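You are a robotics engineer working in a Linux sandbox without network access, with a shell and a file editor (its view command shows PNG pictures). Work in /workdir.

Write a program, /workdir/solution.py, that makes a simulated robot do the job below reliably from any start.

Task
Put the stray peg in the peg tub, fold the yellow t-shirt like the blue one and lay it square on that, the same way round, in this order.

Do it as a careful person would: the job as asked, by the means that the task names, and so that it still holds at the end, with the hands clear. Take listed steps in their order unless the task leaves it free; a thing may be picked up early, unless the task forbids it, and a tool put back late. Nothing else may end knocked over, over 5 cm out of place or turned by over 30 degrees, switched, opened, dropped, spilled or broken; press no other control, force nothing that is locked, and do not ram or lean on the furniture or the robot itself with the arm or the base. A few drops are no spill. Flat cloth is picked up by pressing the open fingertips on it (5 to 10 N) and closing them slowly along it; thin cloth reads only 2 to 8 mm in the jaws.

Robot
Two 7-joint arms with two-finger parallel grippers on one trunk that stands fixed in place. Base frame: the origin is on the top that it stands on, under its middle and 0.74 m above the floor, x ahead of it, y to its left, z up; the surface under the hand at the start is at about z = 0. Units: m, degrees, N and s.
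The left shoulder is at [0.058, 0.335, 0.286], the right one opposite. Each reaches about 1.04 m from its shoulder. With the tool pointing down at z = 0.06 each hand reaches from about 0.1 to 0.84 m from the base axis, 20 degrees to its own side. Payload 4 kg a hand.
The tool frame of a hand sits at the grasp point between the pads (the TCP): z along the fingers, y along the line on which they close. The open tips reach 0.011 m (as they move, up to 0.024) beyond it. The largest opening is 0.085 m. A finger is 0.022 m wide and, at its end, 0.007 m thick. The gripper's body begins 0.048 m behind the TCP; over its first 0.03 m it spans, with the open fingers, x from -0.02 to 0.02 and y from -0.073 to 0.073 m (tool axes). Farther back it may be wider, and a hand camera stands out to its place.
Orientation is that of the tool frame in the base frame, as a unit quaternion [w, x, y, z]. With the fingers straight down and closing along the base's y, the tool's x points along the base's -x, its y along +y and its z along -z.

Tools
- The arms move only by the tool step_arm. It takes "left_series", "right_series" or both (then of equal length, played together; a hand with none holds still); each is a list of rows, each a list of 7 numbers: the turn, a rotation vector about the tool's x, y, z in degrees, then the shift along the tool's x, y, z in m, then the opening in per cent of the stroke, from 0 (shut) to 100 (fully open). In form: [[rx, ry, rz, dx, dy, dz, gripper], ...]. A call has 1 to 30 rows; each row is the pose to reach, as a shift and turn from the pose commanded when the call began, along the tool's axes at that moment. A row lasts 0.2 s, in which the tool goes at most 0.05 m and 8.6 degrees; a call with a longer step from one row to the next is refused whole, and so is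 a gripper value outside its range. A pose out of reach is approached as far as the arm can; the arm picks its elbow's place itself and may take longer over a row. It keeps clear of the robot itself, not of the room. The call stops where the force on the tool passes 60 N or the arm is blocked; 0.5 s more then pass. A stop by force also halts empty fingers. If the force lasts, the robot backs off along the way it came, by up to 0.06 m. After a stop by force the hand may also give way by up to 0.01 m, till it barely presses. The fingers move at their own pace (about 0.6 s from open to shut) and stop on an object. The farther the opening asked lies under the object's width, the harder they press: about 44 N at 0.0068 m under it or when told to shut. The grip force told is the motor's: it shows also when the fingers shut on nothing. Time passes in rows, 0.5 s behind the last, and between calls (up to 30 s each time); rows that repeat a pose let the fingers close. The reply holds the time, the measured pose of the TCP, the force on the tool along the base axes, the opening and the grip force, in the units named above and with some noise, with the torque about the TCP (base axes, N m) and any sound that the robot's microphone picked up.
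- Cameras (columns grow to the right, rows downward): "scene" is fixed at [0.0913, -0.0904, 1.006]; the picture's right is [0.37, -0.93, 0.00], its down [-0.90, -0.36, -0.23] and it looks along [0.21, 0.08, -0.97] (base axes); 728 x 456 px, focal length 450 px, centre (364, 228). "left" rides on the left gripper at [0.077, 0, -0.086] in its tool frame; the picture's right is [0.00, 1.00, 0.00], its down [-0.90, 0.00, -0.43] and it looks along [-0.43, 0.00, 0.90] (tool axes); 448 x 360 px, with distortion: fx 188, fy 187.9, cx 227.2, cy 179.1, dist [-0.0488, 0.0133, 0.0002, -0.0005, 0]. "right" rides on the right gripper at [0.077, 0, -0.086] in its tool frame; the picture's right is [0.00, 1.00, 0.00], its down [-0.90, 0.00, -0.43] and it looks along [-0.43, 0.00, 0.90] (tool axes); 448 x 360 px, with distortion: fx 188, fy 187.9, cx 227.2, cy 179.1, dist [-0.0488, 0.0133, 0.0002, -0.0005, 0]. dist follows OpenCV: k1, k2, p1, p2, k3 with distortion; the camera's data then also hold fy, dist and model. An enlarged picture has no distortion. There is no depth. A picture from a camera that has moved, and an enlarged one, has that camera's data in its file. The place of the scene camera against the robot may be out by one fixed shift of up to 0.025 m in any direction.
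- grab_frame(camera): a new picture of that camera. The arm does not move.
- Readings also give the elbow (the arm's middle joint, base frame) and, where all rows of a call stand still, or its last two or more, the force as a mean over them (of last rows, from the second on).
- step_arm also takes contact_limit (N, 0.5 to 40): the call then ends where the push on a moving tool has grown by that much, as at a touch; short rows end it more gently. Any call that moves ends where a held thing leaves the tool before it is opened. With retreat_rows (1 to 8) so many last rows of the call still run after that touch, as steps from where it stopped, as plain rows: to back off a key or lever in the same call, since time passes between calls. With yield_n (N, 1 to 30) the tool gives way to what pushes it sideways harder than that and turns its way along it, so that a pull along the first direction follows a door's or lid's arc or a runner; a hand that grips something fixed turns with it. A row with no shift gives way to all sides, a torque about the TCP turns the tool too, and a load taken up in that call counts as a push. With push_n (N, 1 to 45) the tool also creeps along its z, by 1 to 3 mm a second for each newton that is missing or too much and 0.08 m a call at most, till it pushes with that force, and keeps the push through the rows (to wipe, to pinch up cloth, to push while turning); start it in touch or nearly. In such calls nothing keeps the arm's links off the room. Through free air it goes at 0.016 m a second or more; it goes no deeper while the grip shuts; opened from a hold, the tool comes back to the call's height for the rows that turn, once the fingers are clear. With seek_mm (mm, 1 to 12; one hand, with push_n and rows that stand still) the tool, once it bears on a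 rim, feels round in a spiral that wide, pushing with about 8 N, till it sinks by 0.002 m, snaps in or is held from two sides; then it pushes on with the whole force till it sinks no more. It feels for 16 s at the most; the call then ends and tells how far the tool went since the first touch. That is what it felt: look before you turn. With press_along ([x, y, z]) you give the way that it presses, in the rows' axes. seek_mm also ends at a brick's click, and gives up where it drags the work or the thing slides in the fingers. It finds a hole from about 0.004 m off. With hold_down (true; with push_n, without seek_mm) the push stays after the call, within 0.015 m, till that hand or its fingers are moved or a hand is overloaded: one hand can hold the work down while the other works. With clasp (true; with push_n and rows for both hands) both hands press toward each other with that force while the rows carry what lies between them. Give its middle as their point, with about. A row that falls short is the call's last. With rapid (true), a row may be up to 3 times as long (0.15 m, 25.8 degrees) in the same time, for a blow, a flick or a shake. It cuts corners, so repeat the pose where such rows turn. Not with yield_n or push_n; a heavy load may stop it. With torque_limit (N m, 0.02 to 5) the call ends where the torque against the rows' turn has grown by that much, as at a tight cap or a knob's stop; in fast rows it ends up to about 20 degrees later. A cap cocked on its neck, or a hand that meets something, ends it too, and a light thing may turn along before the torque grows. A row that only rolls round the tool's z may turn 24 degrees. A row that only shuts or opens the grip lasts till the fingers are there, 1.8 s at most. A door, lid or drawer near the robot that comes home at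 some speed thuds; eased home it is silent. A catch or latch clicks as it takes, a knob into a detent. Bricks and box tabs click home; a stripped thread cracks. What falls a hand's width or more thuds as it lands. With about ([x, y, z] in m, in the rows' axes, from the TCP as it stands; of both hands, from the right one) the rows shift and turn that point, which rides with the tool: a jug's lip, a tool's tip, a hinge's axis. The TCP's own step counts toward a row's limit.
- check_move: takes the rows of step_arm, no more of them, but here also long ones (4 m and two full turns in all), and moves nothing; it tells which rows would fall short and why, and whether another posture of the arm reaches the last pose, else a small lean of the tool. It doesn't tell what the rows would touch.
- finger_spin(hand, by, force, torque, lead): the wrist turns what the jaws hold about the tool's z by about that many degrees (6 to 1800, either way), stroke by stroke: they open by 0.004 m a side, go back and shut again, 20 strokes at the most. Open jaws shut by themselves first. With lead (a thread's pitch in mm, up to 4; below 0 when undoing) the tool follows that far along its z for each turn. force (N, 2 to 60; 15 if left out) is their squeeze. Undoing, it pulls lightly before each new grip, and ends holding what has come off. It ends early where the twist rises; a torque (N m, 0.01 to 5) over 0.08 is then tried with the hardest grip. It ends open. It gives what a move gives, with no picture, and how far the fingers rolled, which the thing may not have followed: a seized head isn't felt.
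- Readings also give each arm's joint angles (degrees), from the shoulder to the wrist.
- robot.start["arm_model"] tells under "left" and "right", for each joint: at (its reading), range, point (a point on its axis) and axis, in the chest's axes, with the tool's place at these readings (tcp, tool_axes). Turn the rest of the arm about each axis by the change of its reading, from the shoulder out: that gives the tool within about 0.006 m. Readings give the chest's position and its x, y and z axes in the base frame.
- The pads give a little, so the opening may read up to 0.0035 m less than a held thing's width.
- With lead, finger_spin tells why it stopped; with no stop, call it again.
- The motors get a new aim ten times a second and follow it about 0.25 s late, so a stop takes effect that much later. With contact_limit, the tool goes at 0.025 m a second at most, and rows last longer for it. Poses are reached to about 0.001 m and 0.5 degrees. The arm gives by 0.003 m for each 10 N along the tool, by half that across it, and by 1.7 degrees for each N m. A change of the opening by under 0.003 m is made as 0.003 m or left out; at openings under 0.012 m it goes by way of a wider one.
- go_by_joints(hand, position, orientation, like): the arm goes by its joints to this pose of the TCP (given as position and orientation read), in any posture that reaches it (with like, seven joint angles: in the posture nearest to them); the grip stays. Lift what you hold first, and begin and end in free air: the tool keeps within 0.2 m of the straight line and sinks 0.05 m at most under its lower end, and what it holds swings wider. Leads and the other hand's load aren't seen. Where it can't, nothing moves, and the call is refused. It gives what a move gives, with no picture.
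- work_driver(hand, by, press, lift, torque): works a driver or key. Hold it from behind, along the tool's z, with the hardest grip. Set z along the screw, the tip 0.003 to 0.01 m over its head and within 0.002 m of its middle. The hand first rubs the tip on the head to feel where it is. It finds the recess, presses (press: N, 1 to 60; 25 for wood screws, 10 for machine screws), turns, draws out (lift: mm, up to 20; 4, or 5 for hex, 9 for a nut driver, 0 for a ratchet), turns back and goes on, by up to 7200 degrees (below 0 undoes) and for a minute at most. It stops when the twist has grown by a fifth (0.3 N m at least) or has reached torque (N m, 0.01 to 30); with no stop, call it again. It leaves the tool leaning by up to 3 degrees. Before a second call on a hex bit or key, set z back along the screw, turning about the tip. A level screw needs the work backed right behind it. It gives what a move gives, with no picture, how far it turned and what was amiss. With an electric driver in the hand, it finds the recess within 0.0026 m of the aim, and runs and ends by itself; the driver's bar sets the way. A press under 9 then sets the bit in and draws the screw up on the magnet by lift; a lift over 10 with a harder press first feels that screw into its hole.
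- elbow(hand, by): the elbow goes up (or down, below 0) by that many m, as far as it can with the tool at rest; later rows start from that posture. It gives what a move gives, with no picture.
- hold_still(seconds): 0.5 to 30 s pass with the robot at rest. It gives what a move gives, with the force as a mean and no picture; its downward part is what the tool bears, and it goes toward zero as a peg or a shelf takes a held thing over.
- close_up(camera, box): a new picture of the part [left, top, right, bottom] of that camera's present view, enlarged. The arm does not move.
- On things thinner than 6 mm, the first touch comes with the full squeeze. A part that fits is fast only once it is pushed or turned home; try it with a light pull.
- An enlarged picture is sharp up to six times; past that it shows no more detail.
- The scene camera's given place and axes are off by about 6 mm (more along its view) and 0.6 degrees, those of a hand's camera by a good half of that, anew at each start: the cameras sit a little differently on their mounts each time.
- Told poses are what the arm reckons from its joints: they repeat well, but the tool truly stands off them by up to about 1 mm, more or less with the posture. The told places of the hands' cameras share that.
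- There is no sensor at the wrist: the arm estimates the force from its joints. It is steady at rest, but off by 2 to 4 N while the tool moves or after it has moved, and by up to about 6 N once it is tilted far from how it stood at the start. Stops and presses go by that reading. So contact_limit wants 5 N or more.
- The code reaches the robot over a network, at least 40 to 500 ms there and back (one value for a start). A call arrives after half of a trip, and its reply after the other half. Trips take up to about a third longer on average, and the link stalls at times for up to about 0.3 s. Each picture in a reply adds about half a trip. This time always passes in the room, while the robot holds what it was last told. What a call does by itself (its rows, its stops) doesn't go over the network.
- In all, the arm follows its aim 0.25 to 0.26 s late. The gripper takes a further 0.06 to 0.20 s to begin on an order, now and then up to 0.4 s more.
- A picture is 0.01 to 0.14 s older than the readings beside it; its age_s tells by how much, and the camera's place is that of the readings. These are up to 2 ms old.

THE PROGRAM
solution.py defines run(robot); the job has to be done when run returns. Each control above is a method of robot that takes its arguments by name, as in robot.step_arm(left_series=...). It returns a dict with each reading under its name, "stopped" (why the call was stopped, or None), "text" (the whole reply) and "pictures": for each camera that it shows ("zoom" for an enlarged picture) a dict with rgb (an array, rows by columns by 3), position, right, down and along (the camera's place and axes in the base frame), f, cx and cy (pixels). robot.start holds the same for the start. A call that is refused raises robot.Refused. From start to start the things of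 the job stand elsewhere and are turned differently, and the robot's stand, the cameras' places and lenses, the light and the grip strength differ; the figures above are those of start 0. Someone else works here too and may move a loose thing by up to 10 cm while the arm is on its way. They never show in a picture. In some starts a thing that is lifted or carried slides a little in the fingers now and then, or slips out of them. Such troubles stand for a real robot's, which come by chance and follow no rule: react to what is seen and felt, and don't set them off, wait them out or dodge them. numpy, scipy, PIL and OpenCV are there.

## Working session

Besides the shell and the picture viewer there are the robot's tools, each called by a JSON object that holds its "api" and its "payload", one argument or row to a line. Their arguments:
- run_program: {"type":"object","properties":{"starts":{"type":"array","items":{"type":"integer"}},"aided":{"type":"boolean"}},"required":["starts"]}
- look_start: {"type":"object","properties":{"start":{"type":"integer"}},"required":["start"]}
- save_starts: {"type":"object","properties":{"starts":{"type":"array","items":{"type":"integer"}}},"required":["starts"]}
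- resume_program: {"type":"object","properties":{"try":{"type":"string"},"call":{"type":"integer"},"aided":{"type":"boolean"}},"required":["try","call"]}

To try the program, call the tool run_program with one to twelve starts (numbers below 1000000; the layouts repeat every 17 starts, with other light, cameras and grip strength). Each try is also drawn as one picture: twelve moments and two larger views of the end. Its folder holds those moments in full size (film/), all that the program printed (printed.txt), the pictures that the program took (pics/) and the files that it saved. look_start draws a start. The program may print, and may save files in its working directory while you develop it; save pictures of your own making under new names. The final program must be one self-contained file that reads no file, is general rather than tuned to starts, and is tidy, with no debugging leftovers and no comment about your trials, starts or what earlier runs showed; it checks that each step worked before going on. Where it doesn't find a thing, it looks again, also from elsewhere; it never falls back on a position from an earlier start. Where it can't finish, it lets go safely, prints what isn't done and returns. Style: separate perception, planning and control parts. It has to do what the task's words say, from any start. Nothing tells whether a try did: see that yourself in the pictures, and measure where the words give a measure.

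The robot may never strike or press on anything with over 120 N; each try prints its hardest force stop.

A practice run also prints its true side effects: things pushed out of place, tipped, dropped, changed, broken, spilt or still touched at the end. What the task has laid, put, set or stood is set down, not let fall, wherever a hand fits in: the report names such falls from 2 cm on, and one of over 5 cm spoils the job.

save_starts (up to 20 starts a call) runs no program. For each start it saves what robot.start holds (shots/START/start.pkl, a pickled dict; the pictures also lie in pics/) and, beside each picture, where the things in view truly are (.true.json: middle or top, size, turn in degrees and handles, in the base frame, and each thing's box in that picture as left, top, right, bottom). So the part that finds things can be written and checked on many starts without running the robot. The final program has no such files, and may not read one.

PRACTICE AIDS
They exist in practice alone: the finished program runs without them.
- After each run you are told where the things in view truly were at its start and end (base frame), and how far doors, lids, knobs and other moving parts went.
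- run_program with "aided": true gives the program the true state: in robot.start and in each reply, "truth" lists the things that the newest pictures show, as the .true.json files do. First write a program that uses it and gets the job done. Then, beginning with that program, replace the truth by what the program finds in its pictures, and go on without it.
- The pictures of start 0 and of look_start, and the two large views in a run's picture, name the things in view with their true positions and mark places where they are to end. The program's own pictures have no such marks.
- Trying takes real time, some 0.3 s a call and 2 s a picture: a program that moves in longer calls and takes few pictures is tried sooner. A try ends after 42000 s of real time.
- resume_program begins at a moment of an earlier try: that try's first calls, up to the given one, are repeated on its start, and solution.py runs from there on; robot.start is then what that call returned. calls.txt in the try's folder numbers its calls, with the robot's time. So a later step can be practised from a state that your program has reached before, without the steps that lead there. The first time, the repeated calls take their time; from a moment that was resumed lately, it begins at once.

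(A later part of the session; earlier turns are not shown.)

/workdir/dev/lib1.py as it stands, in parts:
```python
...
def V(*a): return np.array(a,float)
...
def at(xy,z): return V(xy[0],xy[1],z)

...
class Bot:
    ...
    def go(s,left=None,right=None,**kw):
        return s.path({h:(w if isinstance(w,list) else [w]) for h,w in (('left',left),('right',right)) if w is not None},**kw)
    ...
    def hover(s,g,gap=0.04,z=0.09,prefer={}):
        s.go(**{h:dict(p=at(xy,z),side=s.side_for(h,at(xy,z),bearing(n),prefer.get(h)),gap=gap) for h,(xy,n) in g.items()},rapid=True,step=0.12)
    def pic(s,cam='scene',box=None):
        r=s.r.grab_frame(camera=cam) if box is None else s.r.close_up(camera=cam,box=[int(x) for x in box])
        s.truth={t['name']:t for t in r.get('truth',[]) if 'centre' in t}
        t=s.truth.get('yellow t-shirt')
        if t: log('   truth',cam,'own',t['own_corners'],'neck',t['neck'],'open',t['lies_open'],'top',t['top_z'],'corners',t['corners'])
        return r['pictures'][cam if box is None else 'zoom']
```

View /workdir/pics/a.png

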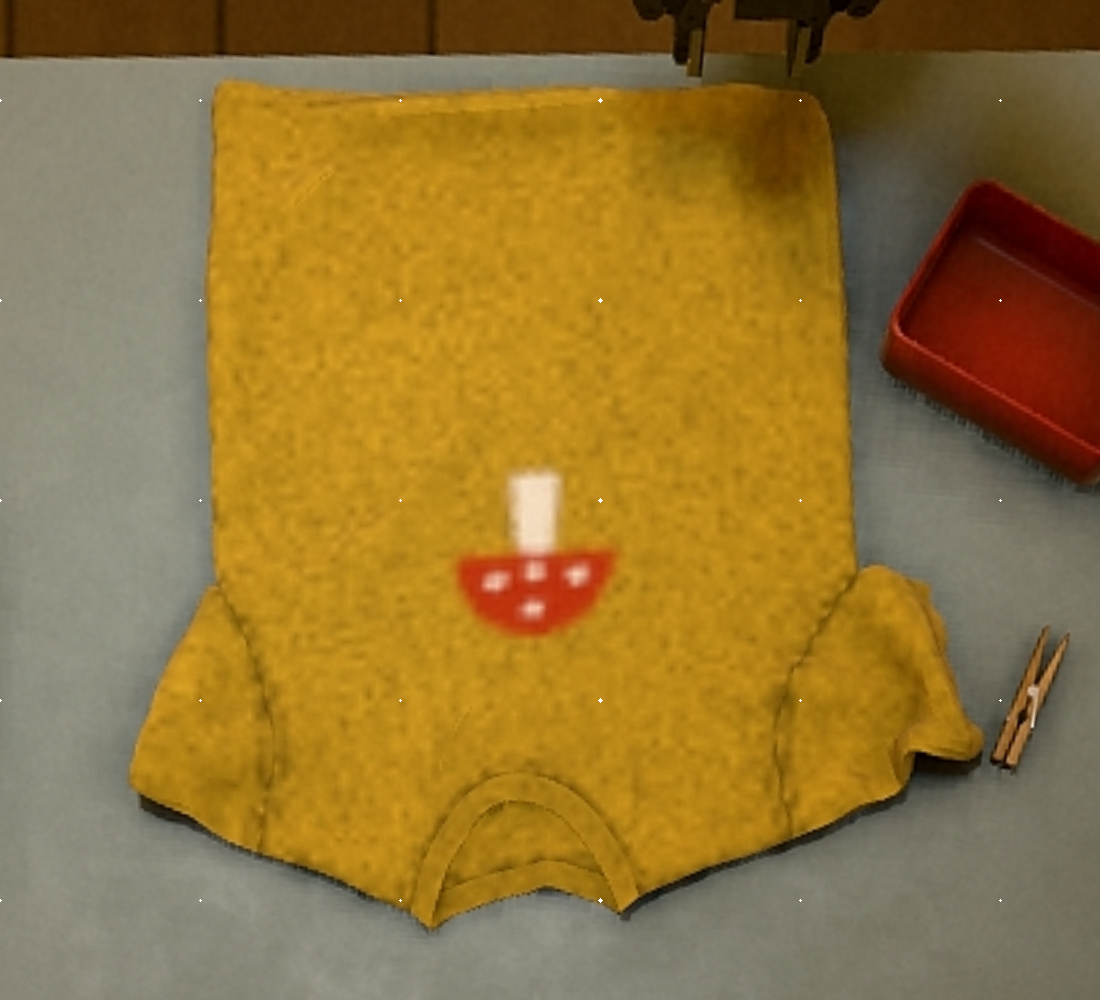

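```bash
cd /workdir; ls; ls dev runs; cat dev/lib1.py
```

```text
dev
pics
runs
shots
solution.py
start0
dev:
e1.py
e2.py
e3.py
e4.py
e5.py
kin.py
layouts.py
lib0.py
lib1.py
log.txt
pics.py
show.sh
viz.py

runs:
002_start0
003_start0
004_start0
004_start10
004_start6
004_start9
005_start10
006_start10
007_start10
008_start10
import numpy as np, cv2
from scipy.spatial.transform import Rotation as Rot

HANDS=('left','right')
OTHER={'left':'right','right':'left'}
SHOULDER={'left':np.array([0.06,0.335,0.286]),'right':np.array([0.06,-0.335,0.286])}
UPPER_ARM,FOREARM,HAND_LENGTH=0.421,0.314,0.31
STROKE=0.085
_log=open('log.txt','w')
def log(*a): print(*a,file=_log,flush=True)
def V(*a): return np.array(a,float)
def unit(v): return np.asarray(v,float)/max(np.linalg.norm(v),1e-9)
def wrap(a): return (a+180)%360-180
def bearing(v): return float(np.degrees(np.arctan2(v[1],v[0])))
def heading(a): return V(np.cos(np.radians(a)),np.sin(np.radians(a)))
def perp(v): return V(-v[1],v[0])
def at(xy,z): return V(xy[0],xy[1],z)

def tool_rotation(side,lean):
    return Rot.from_rotvec([lean[1],-lean[0],0],degrees=True)*Rot.from_euler('z',side,degrees=True)*Rot.from_euler('x',180,degrees=True)
def lean_axes(leans):
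    a=np.radians(np.linalg.norm(leans,axis=-1,keepdims=True))
    return np.concatenate([np.radians(leans)*np.sinc(a/np.pi),-np.cos(a)],-1)
def arm_strain(hand,p,leans):
    z=lean_axes(np.atleast_2d(leans)); d=p-HAND_LENGTH*z-SHOULDER[hand]
    D=np.linalg.norm(d,axis=1,keepdims=True); u=d/D
    a=np.arccos(np.clip((UPPER_ARM**2+D*D-FOREARM**2)/(2*UPPER_ARM*D),-1,1))
    up=V(0,0,1)-u[:,2:]*u; up/=np.linalg.norm(up,axis=1,keepdims=True)+1e-9
    e=UPPER_ARM*(np.cos(a)*u+np.sin(a)*up); f=d-e; f/=np.linalg.norm(f,axis=1,keepdims=True)
    bend=np.degrees(np.arccos(np.clip((f*z).sum(1),-1,1))); D=D[:,0]
    over=lambda x:np.maximum(x,0)
    e=e+SHOULDER[hand]
    wall=over(-0.37-e[:,1]) if hand=='right' else 0
    return (over(0.27-D)+over(D-0.71)+over(-0.08-e[:,0])+wall)*200+over(bend-106)+over(22-bend)
_G=np.stack(np.meshgrid(np.arange(-66,67,3.),np.arange(-66,67,3.)),-1).reshape(-1,2); _G=_G[np.linalg.norm(_G,axis=1)<=66]
def easy_lean(hand,p,want=(0,0)):
    want=np.array(want,float)
    if arm_strain(hand,p,want)[0]==0: return want
    return _G[np.argmin(arm_strain(hand,p,_G)*20+np.linalg.norm(_G-want,axis=1))]

class Pose:
    def __init__(s,p,side,lean,gap): s.p,s.side,s.lean,s.gap=np.array(p,float),float(side),np.array(lean,float),gap
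    @property
    def R(s): return tool_rotation(s.side,s.lean)
    def mix(s,o,t): return Pose(s.p+(o.p-s.p)*t,s.side+(o.side-s.side)*t,s.lean+(o.lean-s.lean)*t,o.gap)

class Bot:
    def __init__(s,robot):
        s.r=robot; s.st=robot.start
        s.st=robot.hold_still(seconds=0.5)
        s.aim={h:s.measured(h,s.gap(h) if s.gap(h)>0.015 else 0) for h in HANDS}
    def pos(s,h): return np.array(s.st[h+'_position'])
    def gap(s,h): return s.st[h+'_finger_gap']
    def force(s,h): return np.array(s.st[h+'_contact_force'])
    def arm_bearing(s,h,p,lean): return bearing(p-HAND_LENGTH*lean_axes(np.array(lean,float))-SHOULDER[h])
    def measured(s,h,gap):
        q=s.st[h+'_orientation']; R=Rot.from_quat([q[1],q[2],q[3],q[0]])
        z=R.apply([0,0,1.]); lean=unit(z[:2])*np.degrees(np.arccos(np.clip(-z[2],-1,1)))
        side=bearing((Rot.from_rotvec([lean[1],-lean[0],0],degrees=True).inv()*R).apply([1.,0,0]))
        j7=s.st[h+'_joint angles'][6]; guess=s.arm_bearing(h,s.pos(h),lean)+(-j7 if h=='left' else j7)
        return Pose(s.pos(h),guess+wrap(side-guess),lean,gap)
    def side_for(s,h,p,closing,prefer=None,lean=(0,0)):
        b=s.arm_bearing(h,p,lean); c=[b+wrap(closing+k-b) for k in (90,-90)]
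        ok=[x for x in c if abs(x-b)<135]
        if prefer is None: prefer=s.aim[h].side
        return min(ok,key=lambda x:abs(x-prefer))
    def note(s,tag='',hs=HANDS):
        st=s.st
        extra=[l for l in st['text'].split('\n') if not l.startswith(('time','left_','right_','chest','left joints','right joints'))]
        log(f"[{st['time']:.1f}] {tag}",*[f"| {h[0]} {np.round(s.pos(h),3)} d{np.round((s.pos(h)-s.aim[h].p)*1000,1)} g{s.gap(h)*1000:.1f} F{st[h+'_contact_force']} el{np.round(st[h+'_elbow'],2)}" for h in hs],*(['\n    >>',extra,[st[h+'_joint angles'] for h in hs]] if extra else []))
    def series(s,rows):
        out={}
        for h,rs in rows.items():
            p0,R0=s.aim[h].p,s.aim[h].R.inv()
            out[h+'_series']=[[*map(float,(R0*q.R).as_rotvec(degrees=True)),*map(float,R0.apply(q.p-p0)),float(min(100,100*q.gap/STROKE))] for q in rs]
        return out
    def play(s,rows,**kw):
        n=len(next(iter(rows.values())))
        for a in range(0,n,30):
            part={h:rs[a:a+30] for h,rs in rows.items()}
            s.st=s.r.step_arm(**s.series(part),**kw)
            for h,rs in part.items(): s.aim[h]=s.measured(h,rs[-1].gap) if s.st['stopped'] else rs[-1]
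            s.note(hs=list(rows))
            if s.st['stopped']: return False
        return True
    def poses(s,ways):
        out={}
        for h,ws in ways.items():
            c=s.aim[h]; out[h]=[]
            for w in ws:
                p=np.array(w.get('p',c.p),float)
                lean=w['lean'] if 'lean' in w else easy_lean(h,p,w.get('want',(0,0))) if 'p' in w else c.lean
                c=Pose(p,w.get('side',c.side),lean,w.get('gap',c.gap)); out[h].append(c)
        return out
    def check(s,left=None,right=None):
        r=s.r.check_move(**s.series(s.poses({h:w for h,w in (('left',left),('right',right)) if w is not None})))
        log('check',{k:v for k,v in r.items() if k not in ('pictures','truth')})
    def path(s,ways,step=0.045,turn=8.0,hold=0,**kw):
        cur={h:s.aim[h] for h in ways}; rows={h:[] for h in ways}; P=s.poses(ways)
        if kw.get('rapid'): turn*=3
        for i in range(len(next(iter(ways.values())))):
            n=1
            for h in ways:
                w=ways[h][i]; c=cur[h]; q=P[h][i]
                n=max(n,w.get('rows',1),int(np.ceil(np.linalg.norm(q.p-c.p)/w.get('step',step))),int(np.ceil(np.hypot(q.side-c.side,np.linalg.norm(q.lean-c.lean))*1.05/turn)))
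            for h in ways:
                for k in range(1,n+1):
                    q=cur[h].mix(P[h][i],k/n)
                    if ways[h][i].get('slow'): q.gap=cur[h].gap+(q.gap-cur[h].gap)*k/n
                    rows[h].append(q)
                cur[h]=P[h][i]
        for h in ways: rows[h]+=[rows[h][-1]]*hold
        return s.play(rows,**kw)
    def go(s,left=None,right=None,**kw):
        return s.path({h:(w if isinstance(w,list) else [w]) for h,w in (('left',left),('right',right)) if w is not None},**kw)
    def pinch(s,g,z=0.0235,sweep=0.0):
        """g: {hand:(xy,inward)}"""
        ways={}
        for h,(xy,n) in g.items():
            l=n*3.0; e=xy+n*sweep
            ways[h]=[dict(p=at(xy,z+0.012),lean=l),dict(p=at(xy,z),lean=l,rows=2)]
            ways[h]+=[dict(p=at(e,z+0.001),lean=l,gap=0,rows=5,slow=True),dict(lean=l)] if sweep else [dict(lean=l,gap=0)]
        s.go(**ways)
    def hover(s,g,gap=0.04,z=0.09,prefer={}):
        s.go(**{h:dict(p=at(xy,z),side=s.side_for(h,at(xy,z),bearing(n),prefer.get(h)),gap=gap) for h,(xy,n) in g.items()},rapid=True,step=0.12)
    def pic(s,cam='scene',box=None):
        r=s.r.grab_frame(camera=cam) if box is None else s.r.close_up(camera=cam,box=[int(x) for x in box])
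        s.truth={t['name']:t for t in r.get('truth',[]) if 'centre' in t}
        t=s.truth.get('yellow t-shirt')
        if t: log('   truth',cam,'own',t['own_corners'],'neck',t['neck'],'open',t['lies_open'],'top',t['top_z'],'corners',t['corners'])
        return r['pictures'][cam if box is None else 'zoom']
```

```bash
cd /workdir; cat dev/e5.py; cat dev/viz.py; cat dev/pics.py; cat dev/show.sh; cat dev/layouts.py
```

```text
def run(robot):
    b=Bot(robot)
    # open the flap by its sleeve
    g={'right':(V(0.305,0.003),V(0,-1))}
    b.hover(g,gap=0.05); b.pinch(g,z=0.032); b.pic('right')
    b.go(right=[dict(p=V(0.305,-0.03,0.09)),dict(p=V(0.3,-0.10,0.10)),dict(p=V(0.295,-0.16,0.04)),dict(gap=0.03),dict(p=V(0.3,-0.18,0.12))])
    g={'right':(V(0.585,-0.07),V(0,1))}
    b.hover(g,gap=0.04); b.pic('scene',[130,20,560,420]); b.pinch(g,z=0.032); b.pic('right')
    b.go(right=[dict(p=V(0.585,-0.09,0.06)),dict(p=V(0.59,-0.112,0.035)),dict(gap=0.03),dict(p=V(0.58,-0.12,0.12))])
    b.go(right=dict(p=V(0.42,-0.25,0.3),side=0),rapid=True,step=0.12)
    b.pic('scene',[130,20,560,420])
import cv2, numpy as np, pickle, json
def load_pic(path):
    d=json.load(open(path.replace('.png','.json')))
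    d={k:(np.array(v) if isinstance(v,list) else v) for k,v in d.items()}
    d['rgb']=cv2.imread(path)[:,:,::-1].copy(); return d
def project(p,P):
    d=P-p['position']; z=d@p['along']; x=(d@p['right'])/z; y=(d@p['down'])/z
    if 'dist' in p:
        k1,k2,p1,p2,k3=p['dist']; r=x*x+y*y; s=1+k1*r+k2*r*r+k3*r**3
        x,y=x*s+2*p1*x*y+p2*(r+2*x*x), y*s+p1*(r+2*y*y)+2*p2*x*y
    u=p['f']*x+p['cx']; v=p.get('fy',p['f'])*y+p['cy']
    u[z<=0.01]=-100
    return u,v
def top(p,x0=-0.15,x1=0.75,y0=-0.75,y1=0.95,res=0.003,z=0,grid=True):
    xs=np.arange(x1,x0,-res); ys=np.arange(y1,y0,-res)
    X,Y=np.meshgrid(xs,ys,indexing='ij'); P=np.stack([X,Y,np.full_like(X,z)],-1)
    u,v=project(p,P)
    im=cv2.remap(np.ascontiguousarray(p['rgb'][:,:,::-1]),u.astype('f4'),v.astype('f4'),cv2.INTER_LINEAR)
    if grid:
        for x in np.arange(-0.2,1,0.1):
            for y in np.arange(-0.8,1,0.1):
                c=(int(round((y1-y)/res)),int(round((x1-x)/res)))
                cv2.circle(im,c,2 if abs(y)<1e-6 or abs(x)<1e-6 else 1,(255,255,255),-1)
    return im
def sheet(ims,cols,path,w=None,labels=None):
    if w: ims=[cv2.resize(i,(w,int(w*i.shape[0]/i.shape[1])),interpolation=cv2.INTER_AREA if i.shape[1]>w else cv2.INTER_CUBIC) for i in ims]
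    H=max(i.shape[0] for i in ims); W=max(i.shape[1] for i in ims)
    rows=(len(ims)+cols-1)//cols
    o=np.zeros((rows*H,cols*W,3),np.uint8)
    for k,i in enumerate(ims):
        r,c=divmod(k,cols); o[r*H:r*H+i.shape[0],c*W:c*W+i.shape[1]]=i
        cv2.putText(o,str(labels[k] if labels else k),(c*W+3,r*H+14),0,0.5,(255,255,255),1)
    cv2.imwrite(path,o)
import sys,glob,os,cv2
sys.path.insert(0,'/workdir/dev')
from viz import sheet
# usage: pics.py run [from] [to] [cols] [w] [pattern]
r=sys.argv[1]
d=sorted(glob.glob(f'/workdir/runs/{r}*'))[-1] if r!='last' else sorted(glob.glob('/workdir/runs/*'))[-1]
a=int(sys.argv[2]) if len(sys.argv)>2 else 1; b=int(sys.argv[3]) if len(sys.argv)>3 else 10**6
cols=int(sys.argv[4]) if len(sys.argv)>4 else 3; w=int(sys.argv[5]) if len(sys.argv)>5 else 520
pat=sys.argv[6] if len(sys.argv)>6 else ''
fs=sorted([f for f in glob.glob(d+'/pics/*.png') if a<=int(os.path.basename(f).split('_')[0])<=b and pat in os.path.basename(f)],key=lambda f:int(os.path.basename(f).split('_')[0]))
sheet([cv2.imread(f) for f in fs],cols,'/workdir/pics/a.png',w,[os.path.basename(f)[:-4] for f in fs]); print(d,len(fs))
#!/bin/bash
# show.sh first_pic cols width
cd /workdir; date; d=$(ls -d runs/* | tail -1); echo $d; cut -c1-${4:-260} $d/log.txt | sed 's/ corners.*//' | tail -${5:-30}; python3 dev/pics.py last ${1:-1} 9999 ${2:-3} ${3:-520}
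import json,numpy as np
X=[.59,.58,.58,.52,.59,.62,.66,.48,.64,.57,.62,.53,.65,.64,.54,.62,.59]
extra={4:([0.275,0.555],75),13:([0.335,0.415],80),15:([0.365,0.26],115)}
LAY=[]
for i in range(17):
    th={}
    for c in ['scene','left','right']:
        for t in json.load(open(f'/workdir/shots/{i}/pics/000_{c}.true.json'))['things']:
            if 'centre' in t: th.setdefault(t['name'],t)
    pile=(th['folded blue t-shirt']['centre'][:2],th['folded blue t-shirt']['yaw']) if 'folded blue t-shirt' in th else extra[i]
    LAY.append(dict(X=X[i],pile=pile,tub=(th['peg tub']['centre'][:2],th['peg tub']['yaw'])))
def sdbox(P,c,yaw,sx,sy):
    a=np.radians(yaw); d=P-np.array(c); u=np.abs(d@[np.cos(a),np.sin(a)])-sx/2; v=np.abs(d@[-np.sin(a),np.cos(a)])-sy/2
    return np.hypot(np.maximum(u,0),np.maximum(v,0))+np.minimum(np.maximum(u,v),0)
if __name__=='__main__':
    half=[(-.21,0),(-.21,.15),(0.04,.15),(0.02,.18),(.11,.225),(.21,.05)]
    def dense(pl): return np.concatenate([np.linspace(a,b,6) for a,b in zip(pl,pl[1:])])
    H=dense(half); S=np.vstack([H,H*[1,-1]]); sleeve=np.abs(S[:,1])>0.155
    C=np.stack(np.meshgrid(np.arange(.2,.5,.01),np.arange(-.25,.35,.01)),-1).reshape(-1,1,2)
    ths=list(range(0,360,20)); print('   ',*[f'{t:4d}' for t in ths])
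    for i,L in enumerate(LAY):
        o=[]
        for t in ths:
            a=np.radians(t); P=C+S@np.array([[np.cos(a),np.sin(a)],[-np.sin(a),np.cos(a)]])
            d=np.minimum.reduce([sdbox(P,*L['pile'],.2,.235),sdbox(P,*L['tub'],.13,.09),L['X']-P[...,0]+0.02+0.03*sleeve,sdbox(P,(0.02,0),0,.14,.1),np.linalg.norm(P-[.06,.33],axis=-1)-.06,np.linalg.norm(P-[.06,-.33],axis=-1)-.06])
            o.append(d.min(1).max())
        print(f'{i:3d}',*[f'{x*1000:4.0f}' for x in o])
```

```bash
cd /workdir; ls runs/008_start10 runs/008_start10/pics | head -80; cat runs/008_start10/calls.txt | cut -c1-150 | tail -30; python3 dev/pics.py 008 1 999 4 400
```

```text
runs/008_start10:
calls.txt
film
film.png
log.txt
pics
printed.txt
solution.py

runs/008_start10/pics:
052_zoom.json
052_zoom.png
057_right.json
057_right.png
060_zoom.json
060_zoom.png
063_right.json
063_right.png
066_zoom.json
066_zoom.png
21 48.8 s step_arm
22 51.0 s step_arm
23 51.1 s grab_frame
24 53.1 s step_arm
25 53.2 s grab_frame
26 54.3 s step_arm
27 61.7 s step_arm
28 61.8 s grab_frame
29 61.9 s grab_frame
30 68.5 s step_arm
31 69.3 s step_arm
32 69.4 s grab_frame
33 75.2 s step_arm
34 75.3 s grab_frame
35 77.8 s step_arm
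36 81.0 s step_arm
37 81.0 s grab_frame
38 81.2 s close_up
39 82.3 s hold_still
40 84.8 s step_arm
41 89.6 s step_arm
42 89.7 s grab_frame
43 92.3 s step_arm
44 94.0 s step_arm
45 94.2 s close_up
46 101.0 s step_arm
47 101.0 s grab_frame
48 102.9 s step_arm
49 104.1 s step_arm
50 104.2 s close_up
/workdir/runs/008_start10 5
```

View /workdir/start0/pics/000_scene.png

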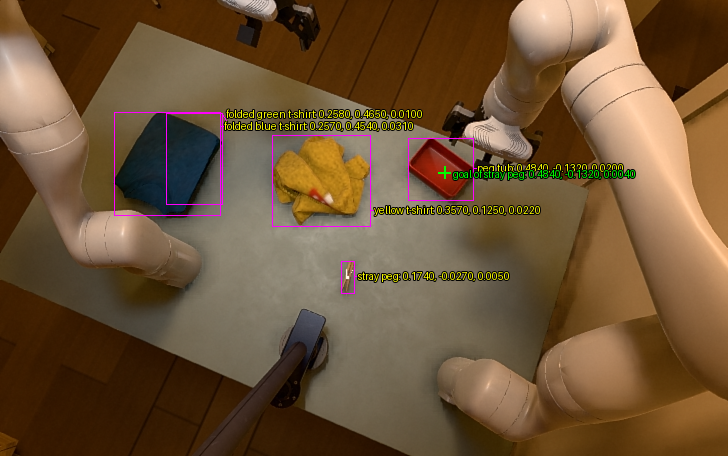

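View /workdir/pics/a.png

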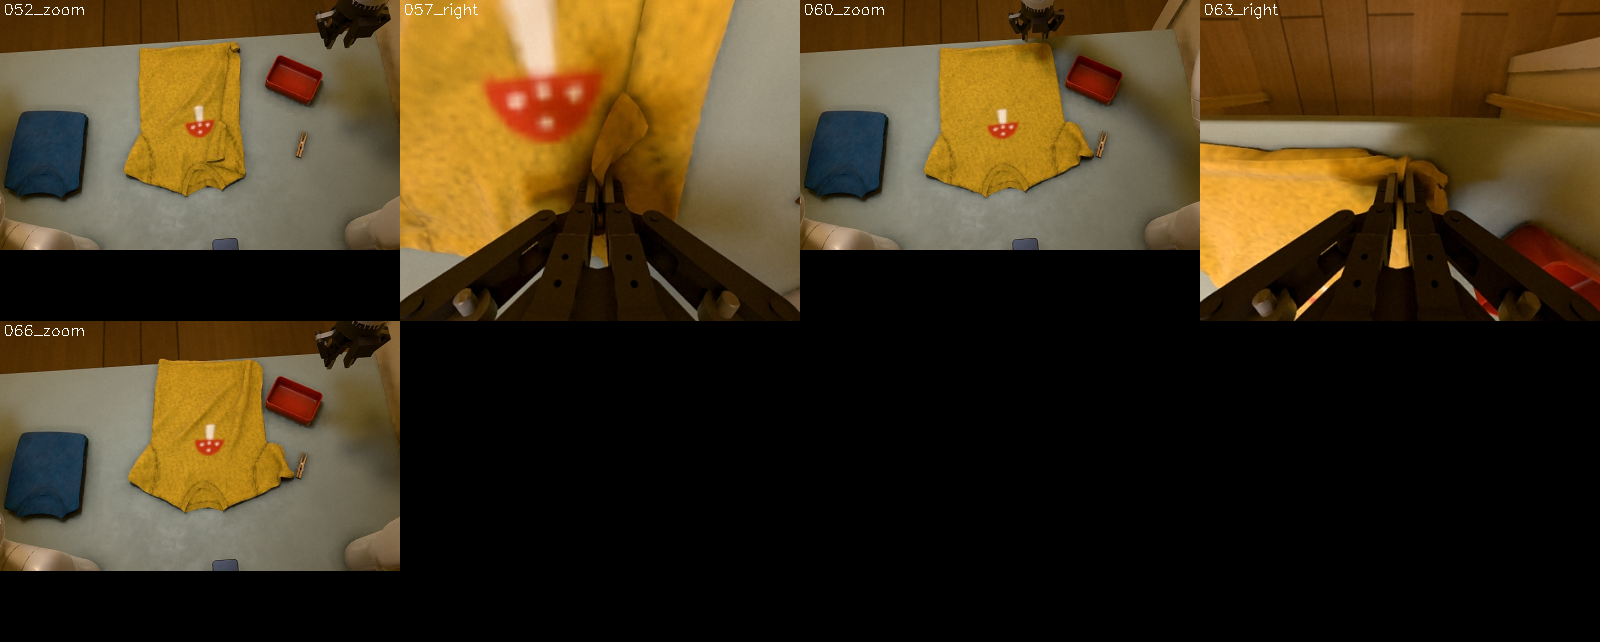

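```bash
cd /workdir; cat runs/008_start10/log.txt | cut -c1-330; cat shots/0/pics/000_scene.true.json | python3 -c "
import json,sys
for t in json.load(sys.stdin)['things']: print(t)"
```

```text
[84.8]  | r [0.304 0.002 0.09 ] d[-0.5 -1.4  0.2] g49.5 F[0.4, -0.3, 0.4] el[ 0.27 -0.21  0.63]
[89.6]  | r [0.304 0.001 0.031] d[-1.4 -2.  -0.6] g3.5 F[0.8, -0.3, 1.9] el[ 0.29 -0.16  0.6 ]
   truth right own [[0.57, -0.065, 0.031], [0.607, 0.192, 0.002], [0.275, 0.201, 0.001], [0.275, -0.008, 0.03]] neck [0.207, 0.034, 0.003] open 0.73 top 0.037 corners [[0.224, -0.061, 0.007], [0.607, -0.08, 0.012], [0.607, 0.192, 0.002], [0.254, 0.23, 0.022]]
[92.3]  | r [ 0.299 -0.181  0.12 ] d[-0.9 -1.1  0.3] g30.5 F[-0.1, 0.5, 0.0] el[ 0.2  -0.33  0.68]
[94.0]  | r [ 0.584 -0.07   0.088] d[-1.3 -0.4 -1.5] g40.5 F[0.3, 0.5, 0.7] el[ 0.39 -0.27  0.54]
   truth scene own [[0.58, -0.116, 0.002], [0.608, 0.189, 0.004], [0.275, 0.201, 0.001], [0.265, -0.184, 0.017]] neck [0.203, 0.031, 0.002] open 0.89 top 0.032 corners [[0.272, -0.192, 0.011], [0.591, -0.116, 0.006], [0.608, 0.189, 0.004], [0.254, 0.23, 0.021]]
[101.0]  | r [ 0.584 -0.071  0.031] d[-1.3 -0.8 -1.3] g4.7 F[0.9, -0.6, 2.1] el[ 0.41 -0.27  0.52]
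   truth right own [[0.577, -0.103, 0.002], [0.612, 0.176, 0.011], [0.279, 0.199, 0.001], [0.265, -0.184, 0.017]] neck [0.203, 0.031, 0.002] open 0.87 top 0.032 corners [[0.272, -0.191, 0.011], [0.588, -0.105, 0.002], [0.612, 0.176, 0.011], [0.259, 0.229, 0.023]]
[102.9]  | r [ 0.579 -0.12   0.119] d[-0.8 -0.5 -0.9] g29.5 F[-0.9, 0.7, 0.6] el[ 0.37 -0.31  0.57]
[104.1]  | r [ 0.42 -0.25  0.3 ] d[-0.5  0.4 -0.1] g29.5 F[0.8, 0.7, 0.6] el[ 0.14 -0.37  0.7 ]
   truth scene own [[0.575, -0.133, 0.002], [0.633, 0.134, 0.014], [0.306, 0.188, 0.001], [0.265, -0.185, 0.017]] neck [0.207, 0.035, 0.002] open 0.87 top 0.031 corners [[0.271, -0.193, 0.01], [0.608, -0.138, 0.01], [0.633, 0.134, 0.014], [0.289, 0.22, 0.023]]
{'name': 'stray peg', 'centre': [0.174, -0.027, 0.005], 'size': [0.072, 0.012, 0.01], 'yaw': 8.0, 'tilt': 0, 'foot_top_z': [0.0, 0.01], 'box': [341, 261, 354, 293]}
{'name': 'peg tub', 'top': [0.484, -0.132, 0.004], 'size': [0.124, 0.084], 'yaw': 73.0}
{'name': 'yellow t-shirt', 'centre': [0.357, 0.125, 0.022], 'corners': [[0.311, 0.019, 0.02], [0.431, 0.021, 0.015], [0.46, 0.168, 0.002], [0.302, 0.208, 0.01]], 'top_z': 0.07, 'own_corners': [[0.407, 0.113, 0.005], [0.387, 0.111, 0.002], [0.341, 0.191, 0.001], [0.409, 0.022, 0.001]], 'lies_open': 0.23, 'neck': [0.296, 0.1, 0.002], 'box': [272, 135, 370, 226]}
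{'name': 'peg tub', 'centre': [0.484, -0.132, 0.02], 'size': [0.13, 0.09, 0.04], 'yaw': 73.0, 'tilt': 0, 'foot_top_z': [0.0, 0.04], 'box': [408, 138, 473, 200]}
{'name': 'folded blue t-shirt', 'centre': [0.257, 0.454, 0.031], 'size': [0.189, 0.229, 0.021], 'yaw': 88.0, 'tilt': 0, 'foot_top_z': [0.021, 0.042], 'box': [114, 112, 220, 215]}
{'name': 'folded green t-shirt', 'centre': [0.258, 0.465, 0.01], 'size': [0.189, 0.229, 0.021], 'yaw': 86.0, 'tilt': 0, 'foot_top_z': [-0.002, 0.022], 'box': [166, 113, 222, 204]}
```

```bash
cd /workdir; cat >> dev/lib1.py <<'EOF'

def look(b,yc=0.04,x=0.40,z=0.45,half=0.16,box=(84,0,370,215)):
    b.go(left=dict(p=V(x,yc+half,z),side=0,gap=0.085),right=dict(p=V(x,yc-half,z),side=0,gap=0.085),rapid=True,step=0.12,hold=1)
    for h,s in (('left',1),('right',-1)):
        o=int(s*half*188/0.6)
        b.pic(h,[box[0]+o,box[1],box[2]+o,box[3]])
EOF
cat > dev/e6.py <<'EOF'
def run(robot):
    b=Bot(robot)
    b.go(right=dict(p=V(0.55,-0.1,0.2)))
    look(b)
    b.pic('left'); b.pic('right')
    b.pic('left',[200,40,320,136])
    g={'left':(V(0.222,0.155),V(1,-0.3)/1.044),'right':(V(0.226,-0.082),V(1,0.3)/1.044)}
    b.hover(g,z=0.07,prefer={'left':60,'right':-60})
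    b.pic('left'); b.pic('right')
    b.go(**{h:[dict(p=at(xy,0.0355),lean=n*3),dict(p=at(xy,0.0235),lean=n*3,rows=2)] for h,(xy,n) in g.items()})
    b.go(**{h:[dict(p=at(xy,0.0245),lean=n*3,gap=0,rows=4)] for h,(xy,n) in g.items()})
    b.go(**{h:[dict(p=at(xy+V(0.05,0),0.15)),dict(p=at(xy+V(0.15,0),0.46))] for h,(xy,n) in g.items()})
    b.pic('scene',[130,20,560,420])
    b.go(**{h:[dict(p=at(xy+V(-0.03,0),0.46))] for h,(xy,n) in g.items()})
    b.go(**{h:[dict(p=at(xy+V(0.0,0),0.36)),dict(p=at(xy+V(0.3,0),0.06)),dict(p=at(xy+V(0.345,0),0.03))] for h,(xy,n) in g.items()})
    b.pic('scene',[130,20,560,420])
    b.go(**{h:[dict(gap=0.03),dict(p=at(xy+V(0.36,0),0.12))] for h,(xy,n) in g.items()})
    look(b)
EOF
cat dev/lib1.py dev/e6.py > solution.py
```

```text
(no output)
```

{"api": "resume_program", "payload": {
  "try": "008_start10",
  "call": 45,
  "aided": true
}}

```text
start 10: the program ran to its end; ended at 122 s after 22 calls; force stops 0; side effects: none; picture: runs/009_start10/film.png
truly, at the start (base frame, m): stray peg middle [0.327, -0.015, 0.005], turned 157.0 degrees; peg tub top [0.473, -0.218, 0.004], turned 59.0 degrees; yellow t-shirt middle [0.465, 0.177, 0.022], its own corners (two of the hem, then the upper outer ends) [[0.515, 0.192, 0.005], [0.498, 0.18, 0.002], [0.419, 0.227, 0.001], [0.562, 0.114, 0.001]], the middle of its top edge [0.425, 0.125, 0.002], 23% lying open; peg tub middle [0.473, -0.218, 0.02], turned 59.0 degrees; folded blue t-shirt middle [0.316, 0.416, 0.031], turned 84.0 degrees; folded green t-shirt middle [0.318, 0.43, 0.01], turned 81.0 degrees
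truly, at the end (base frame, m): stray peg middle [0.299, -0.217, 0.005], turned 157.0 degrees; peg tub top [0.473, -0.218, 0.004], turned 59.0 degrees; yellow t-shirt middle [0.391, 0.03, 0.005], its own corners (two of the hem, then the upper outer ends) [[0.58, -0.116, 0.002], [0.608, 0.189, 0.004], [0.275, 0.201, 0.001], [0.265, -0.184, 0.017]], the middle of its top edge [0.203, 0.031, 0.002], 89% lying open
```

```bash
cd /workdir; bash dev/show.sh 1 4 480
```

```text
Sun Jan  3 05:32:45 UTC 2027
runs/009_start10
[96.7]  | r [ 0.551 -0.1    0.2  ] d[ 0.6 -0.4  0.2] g40.5 F[0.5, -0.1, 0.6] el[ 0.33 -0.31  0.61]
[98.5]  | l [0.4  0.2  0.45] d[ 0.4 -0.2 -0.5] g85.3 F[0.4, -1.4, -1.0] el[0.11 0.3  0.7 ] | r [ 0.401 -0.122  0.45 ] d[ 0.6 -1.5  0.3] g85.3 F[-0.4, 0.2, -0.5] el[ 0.17 -0.33  0.69]
   truth left own [[0.58, -0.116, 0.002], [0.608, 0.189, 0.004], [0.275, 0.201, 0.001], [0.265, -0.184, 0.017]] neck [0.203, 0.031, 0.002] open 0.89 top 0.032
   truth right own [[0.58, -0.116, 0.002], [0.608, 0.189, 0.004], [0.275, 0.201, 0.001], [0.265, -0.184, 0.017]] neck [0.203, 0.031, 0.002] open 0.89 top 0.032
   truth left own [[0.58, -0.116, 0.002], [0.608, 0.189, 0.004], [0.275, 0.201, 0.001], [0.265, -0.184, 0.017]] neck [0.203, 0.031, 0.002] open 0.89 top 0.032
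   truth right own [[0.58, -0.116, 0.002], [0.608, 0.189, 0.004], [0.275, 0.201, 0.001], [0.265, -0.184, 0.017]] neck [0.203, 0.031, 0.002] open 0.89 top 0.032
   truth left own [[0.58, -0.116, 0.002], [0.608, 0.189, 0.004], [0.275, 0.201, 0.001], [0.265, -0.184, 0.017]] neck [0.203, 0.031, 0.002] open 0.89 top 0.032
[102.2]  | l [0.223 0.155 0.07 ] d[ 1.  -0.1 -0.4] g40.8 F[1.8, 1.1, 0.7] el[0.14 0.18 0.67] | r [ 0.226 -0.081  0.07 ] d[0.2 0.8 0. ] g39.5 F[-0.7, 0.2, 1.9] el[ 0.15 -0.18  0.67]
   truth left own [[0.58, -0.116, 0.002], [0.608, 0.189, 0.004], [0.275, 0.201, 0.001], [0.265, -0.184, 0.017]] neck [0.203, 0.031, 0.002] open 0.89 top 0.032
   truth right own [[0.58, -0.116, 0.002], [0.608, 0.189, 0.004], [0.275, 0.201, 0.001], [0.265, -0.184, 0.017]] neck [0.203, 0.031, 0.002] open 0.89 top 0.032
[103.7]  | l [0.223 0.155 0.044] d[ 0.6 -0.2 20.3] g40.8 F[0.1, 1.7, -0.5] el[0.17 0.18 0.66] | r [ 0.226 -0.081  0.036] d[ 0.1  0.7 12.2] g39.5 F[0.7, 0.0, 0.9] el[ 0.16 -0.14  0.65] 
    >> ['left hand out of reach, approached as far as the arm can: row 1 (row 1: joint 4 at its end (1 is at the shoulder); short by 0.009 m and 2.0 degrees)'] [[55.5, 26.2, 9.6, 144.9, -20.2, 9.3, -100.3], [64.2, 30.0, 8.3, 136.2, -11.3, 12.0, -119.5]]
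[106.6]  | l [0.223 0.155 0.045] d[ 0.7 -0.3 20.3] g0.0 F[1.3, 1.3, -1.3] el[0.17 0.18 0.66] | r [ 0.226 -0.082  0.037] d[ 0.3  0.2 12.2] g0.0 F[1.3, 0.8, -0.3] el[ 0.16 -0.14  0.65]
[109.8]  | l [0.384 0.148 0.476] d[11.9 -7.4 15.7] g0.0 F[0.3, 0.6, 0.0] el[0.12 0.27 0.7 ] | r [ 0.377 -0.084  0.472] d[ 0.7 -1.6 12.5] g0.0 F[0.3, 0.5, 1.1] el[ 0.13 -0.26  0.7 ]
   truth scene own [[0.58, -0.116, 0.002], [0.608, 0.189, 0.004], [0.275, 0.201, 0.001], [0.265, -0.184, 0.017]] neck [0.203, 0.031, 0.002] open 0.89 top 0.032
[112.0]  | l [0.204 0.147 0.481] d[12.3 -8.2 20.8] g0.0 F[1.2, 1.1, 0.2] el[0.04 0.39 0.7 ] | r [ 0.198 -0.083  0.473] d[ 1.5 -1.  12.7] g0.0 F[1.0, -0.2, 0.3] el[ 0.06 -0.36  0.71]
[116.4]  | l [0.567 0.155 0.042] d[ 0.   0.1 12.1] g0.0 F[0.0, 0.1, 0.8] el[0.34 0.17 0.56] | r [ 0.572 -0.082  0.042] d[ 0.6  0.5 12.5] g0.0 F[-0.6, -0.2, 0.9] el[ 0.34 -0.15  0.55]
   truth scene own [[0.58, -0.116, 0.002], [0.608, 0.189, 0.004], [0.275, 0.201, 0.001], [0.265, -0.184, 0.017]] neck [0.203, 0.031, 0.002] open 0.89 top 0.032
[119.1]  | l [0.585 0.154 0.13 ] d[ 2.6 -1.2  9.6] g30.0 F[-1.5, -0.3, -0.9] el[0.32 0.18 0.58] | r [ 0.587 -0.082  0.131] d[ 0.6  0.2 11.4] g30.0 F[-0.1, -0.6, 0.5] el[ 0.32 -0.17  0.58]
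[121.7]  | l [0.412 0.192 0.467] d[12.2 -7.8 16.6] g85.3 F[-0.9, 0.6, 0.5] el[0.14 0.3  0.7 ] | r [ 0.402 -0.122  0.462] d[ 2.  -1.7 12.2] g85.3 F[-0.2, 0.6, -0.3] el[ 0.14 -0.28  0.7 ]
   truth left own [[0.58, -0.116, 0.002], [0.608, 0.189, 0.004], [0.275, 0.201, 0.001], [0.265, -0.184, 0.017]] neck [0.203, 0.031, 0.002] open 0.89 top 0.032
   truth right own [[0.58, -0.116, 0.002], [0.608, 0.189, 0.004], [0.275, 0.201, 0.001], [0.265, -0.184, 0.017]] neck [0.203, 0.031, 0.002] open 0.89 top 0.032
/workdir/runs/009_start10 12
```

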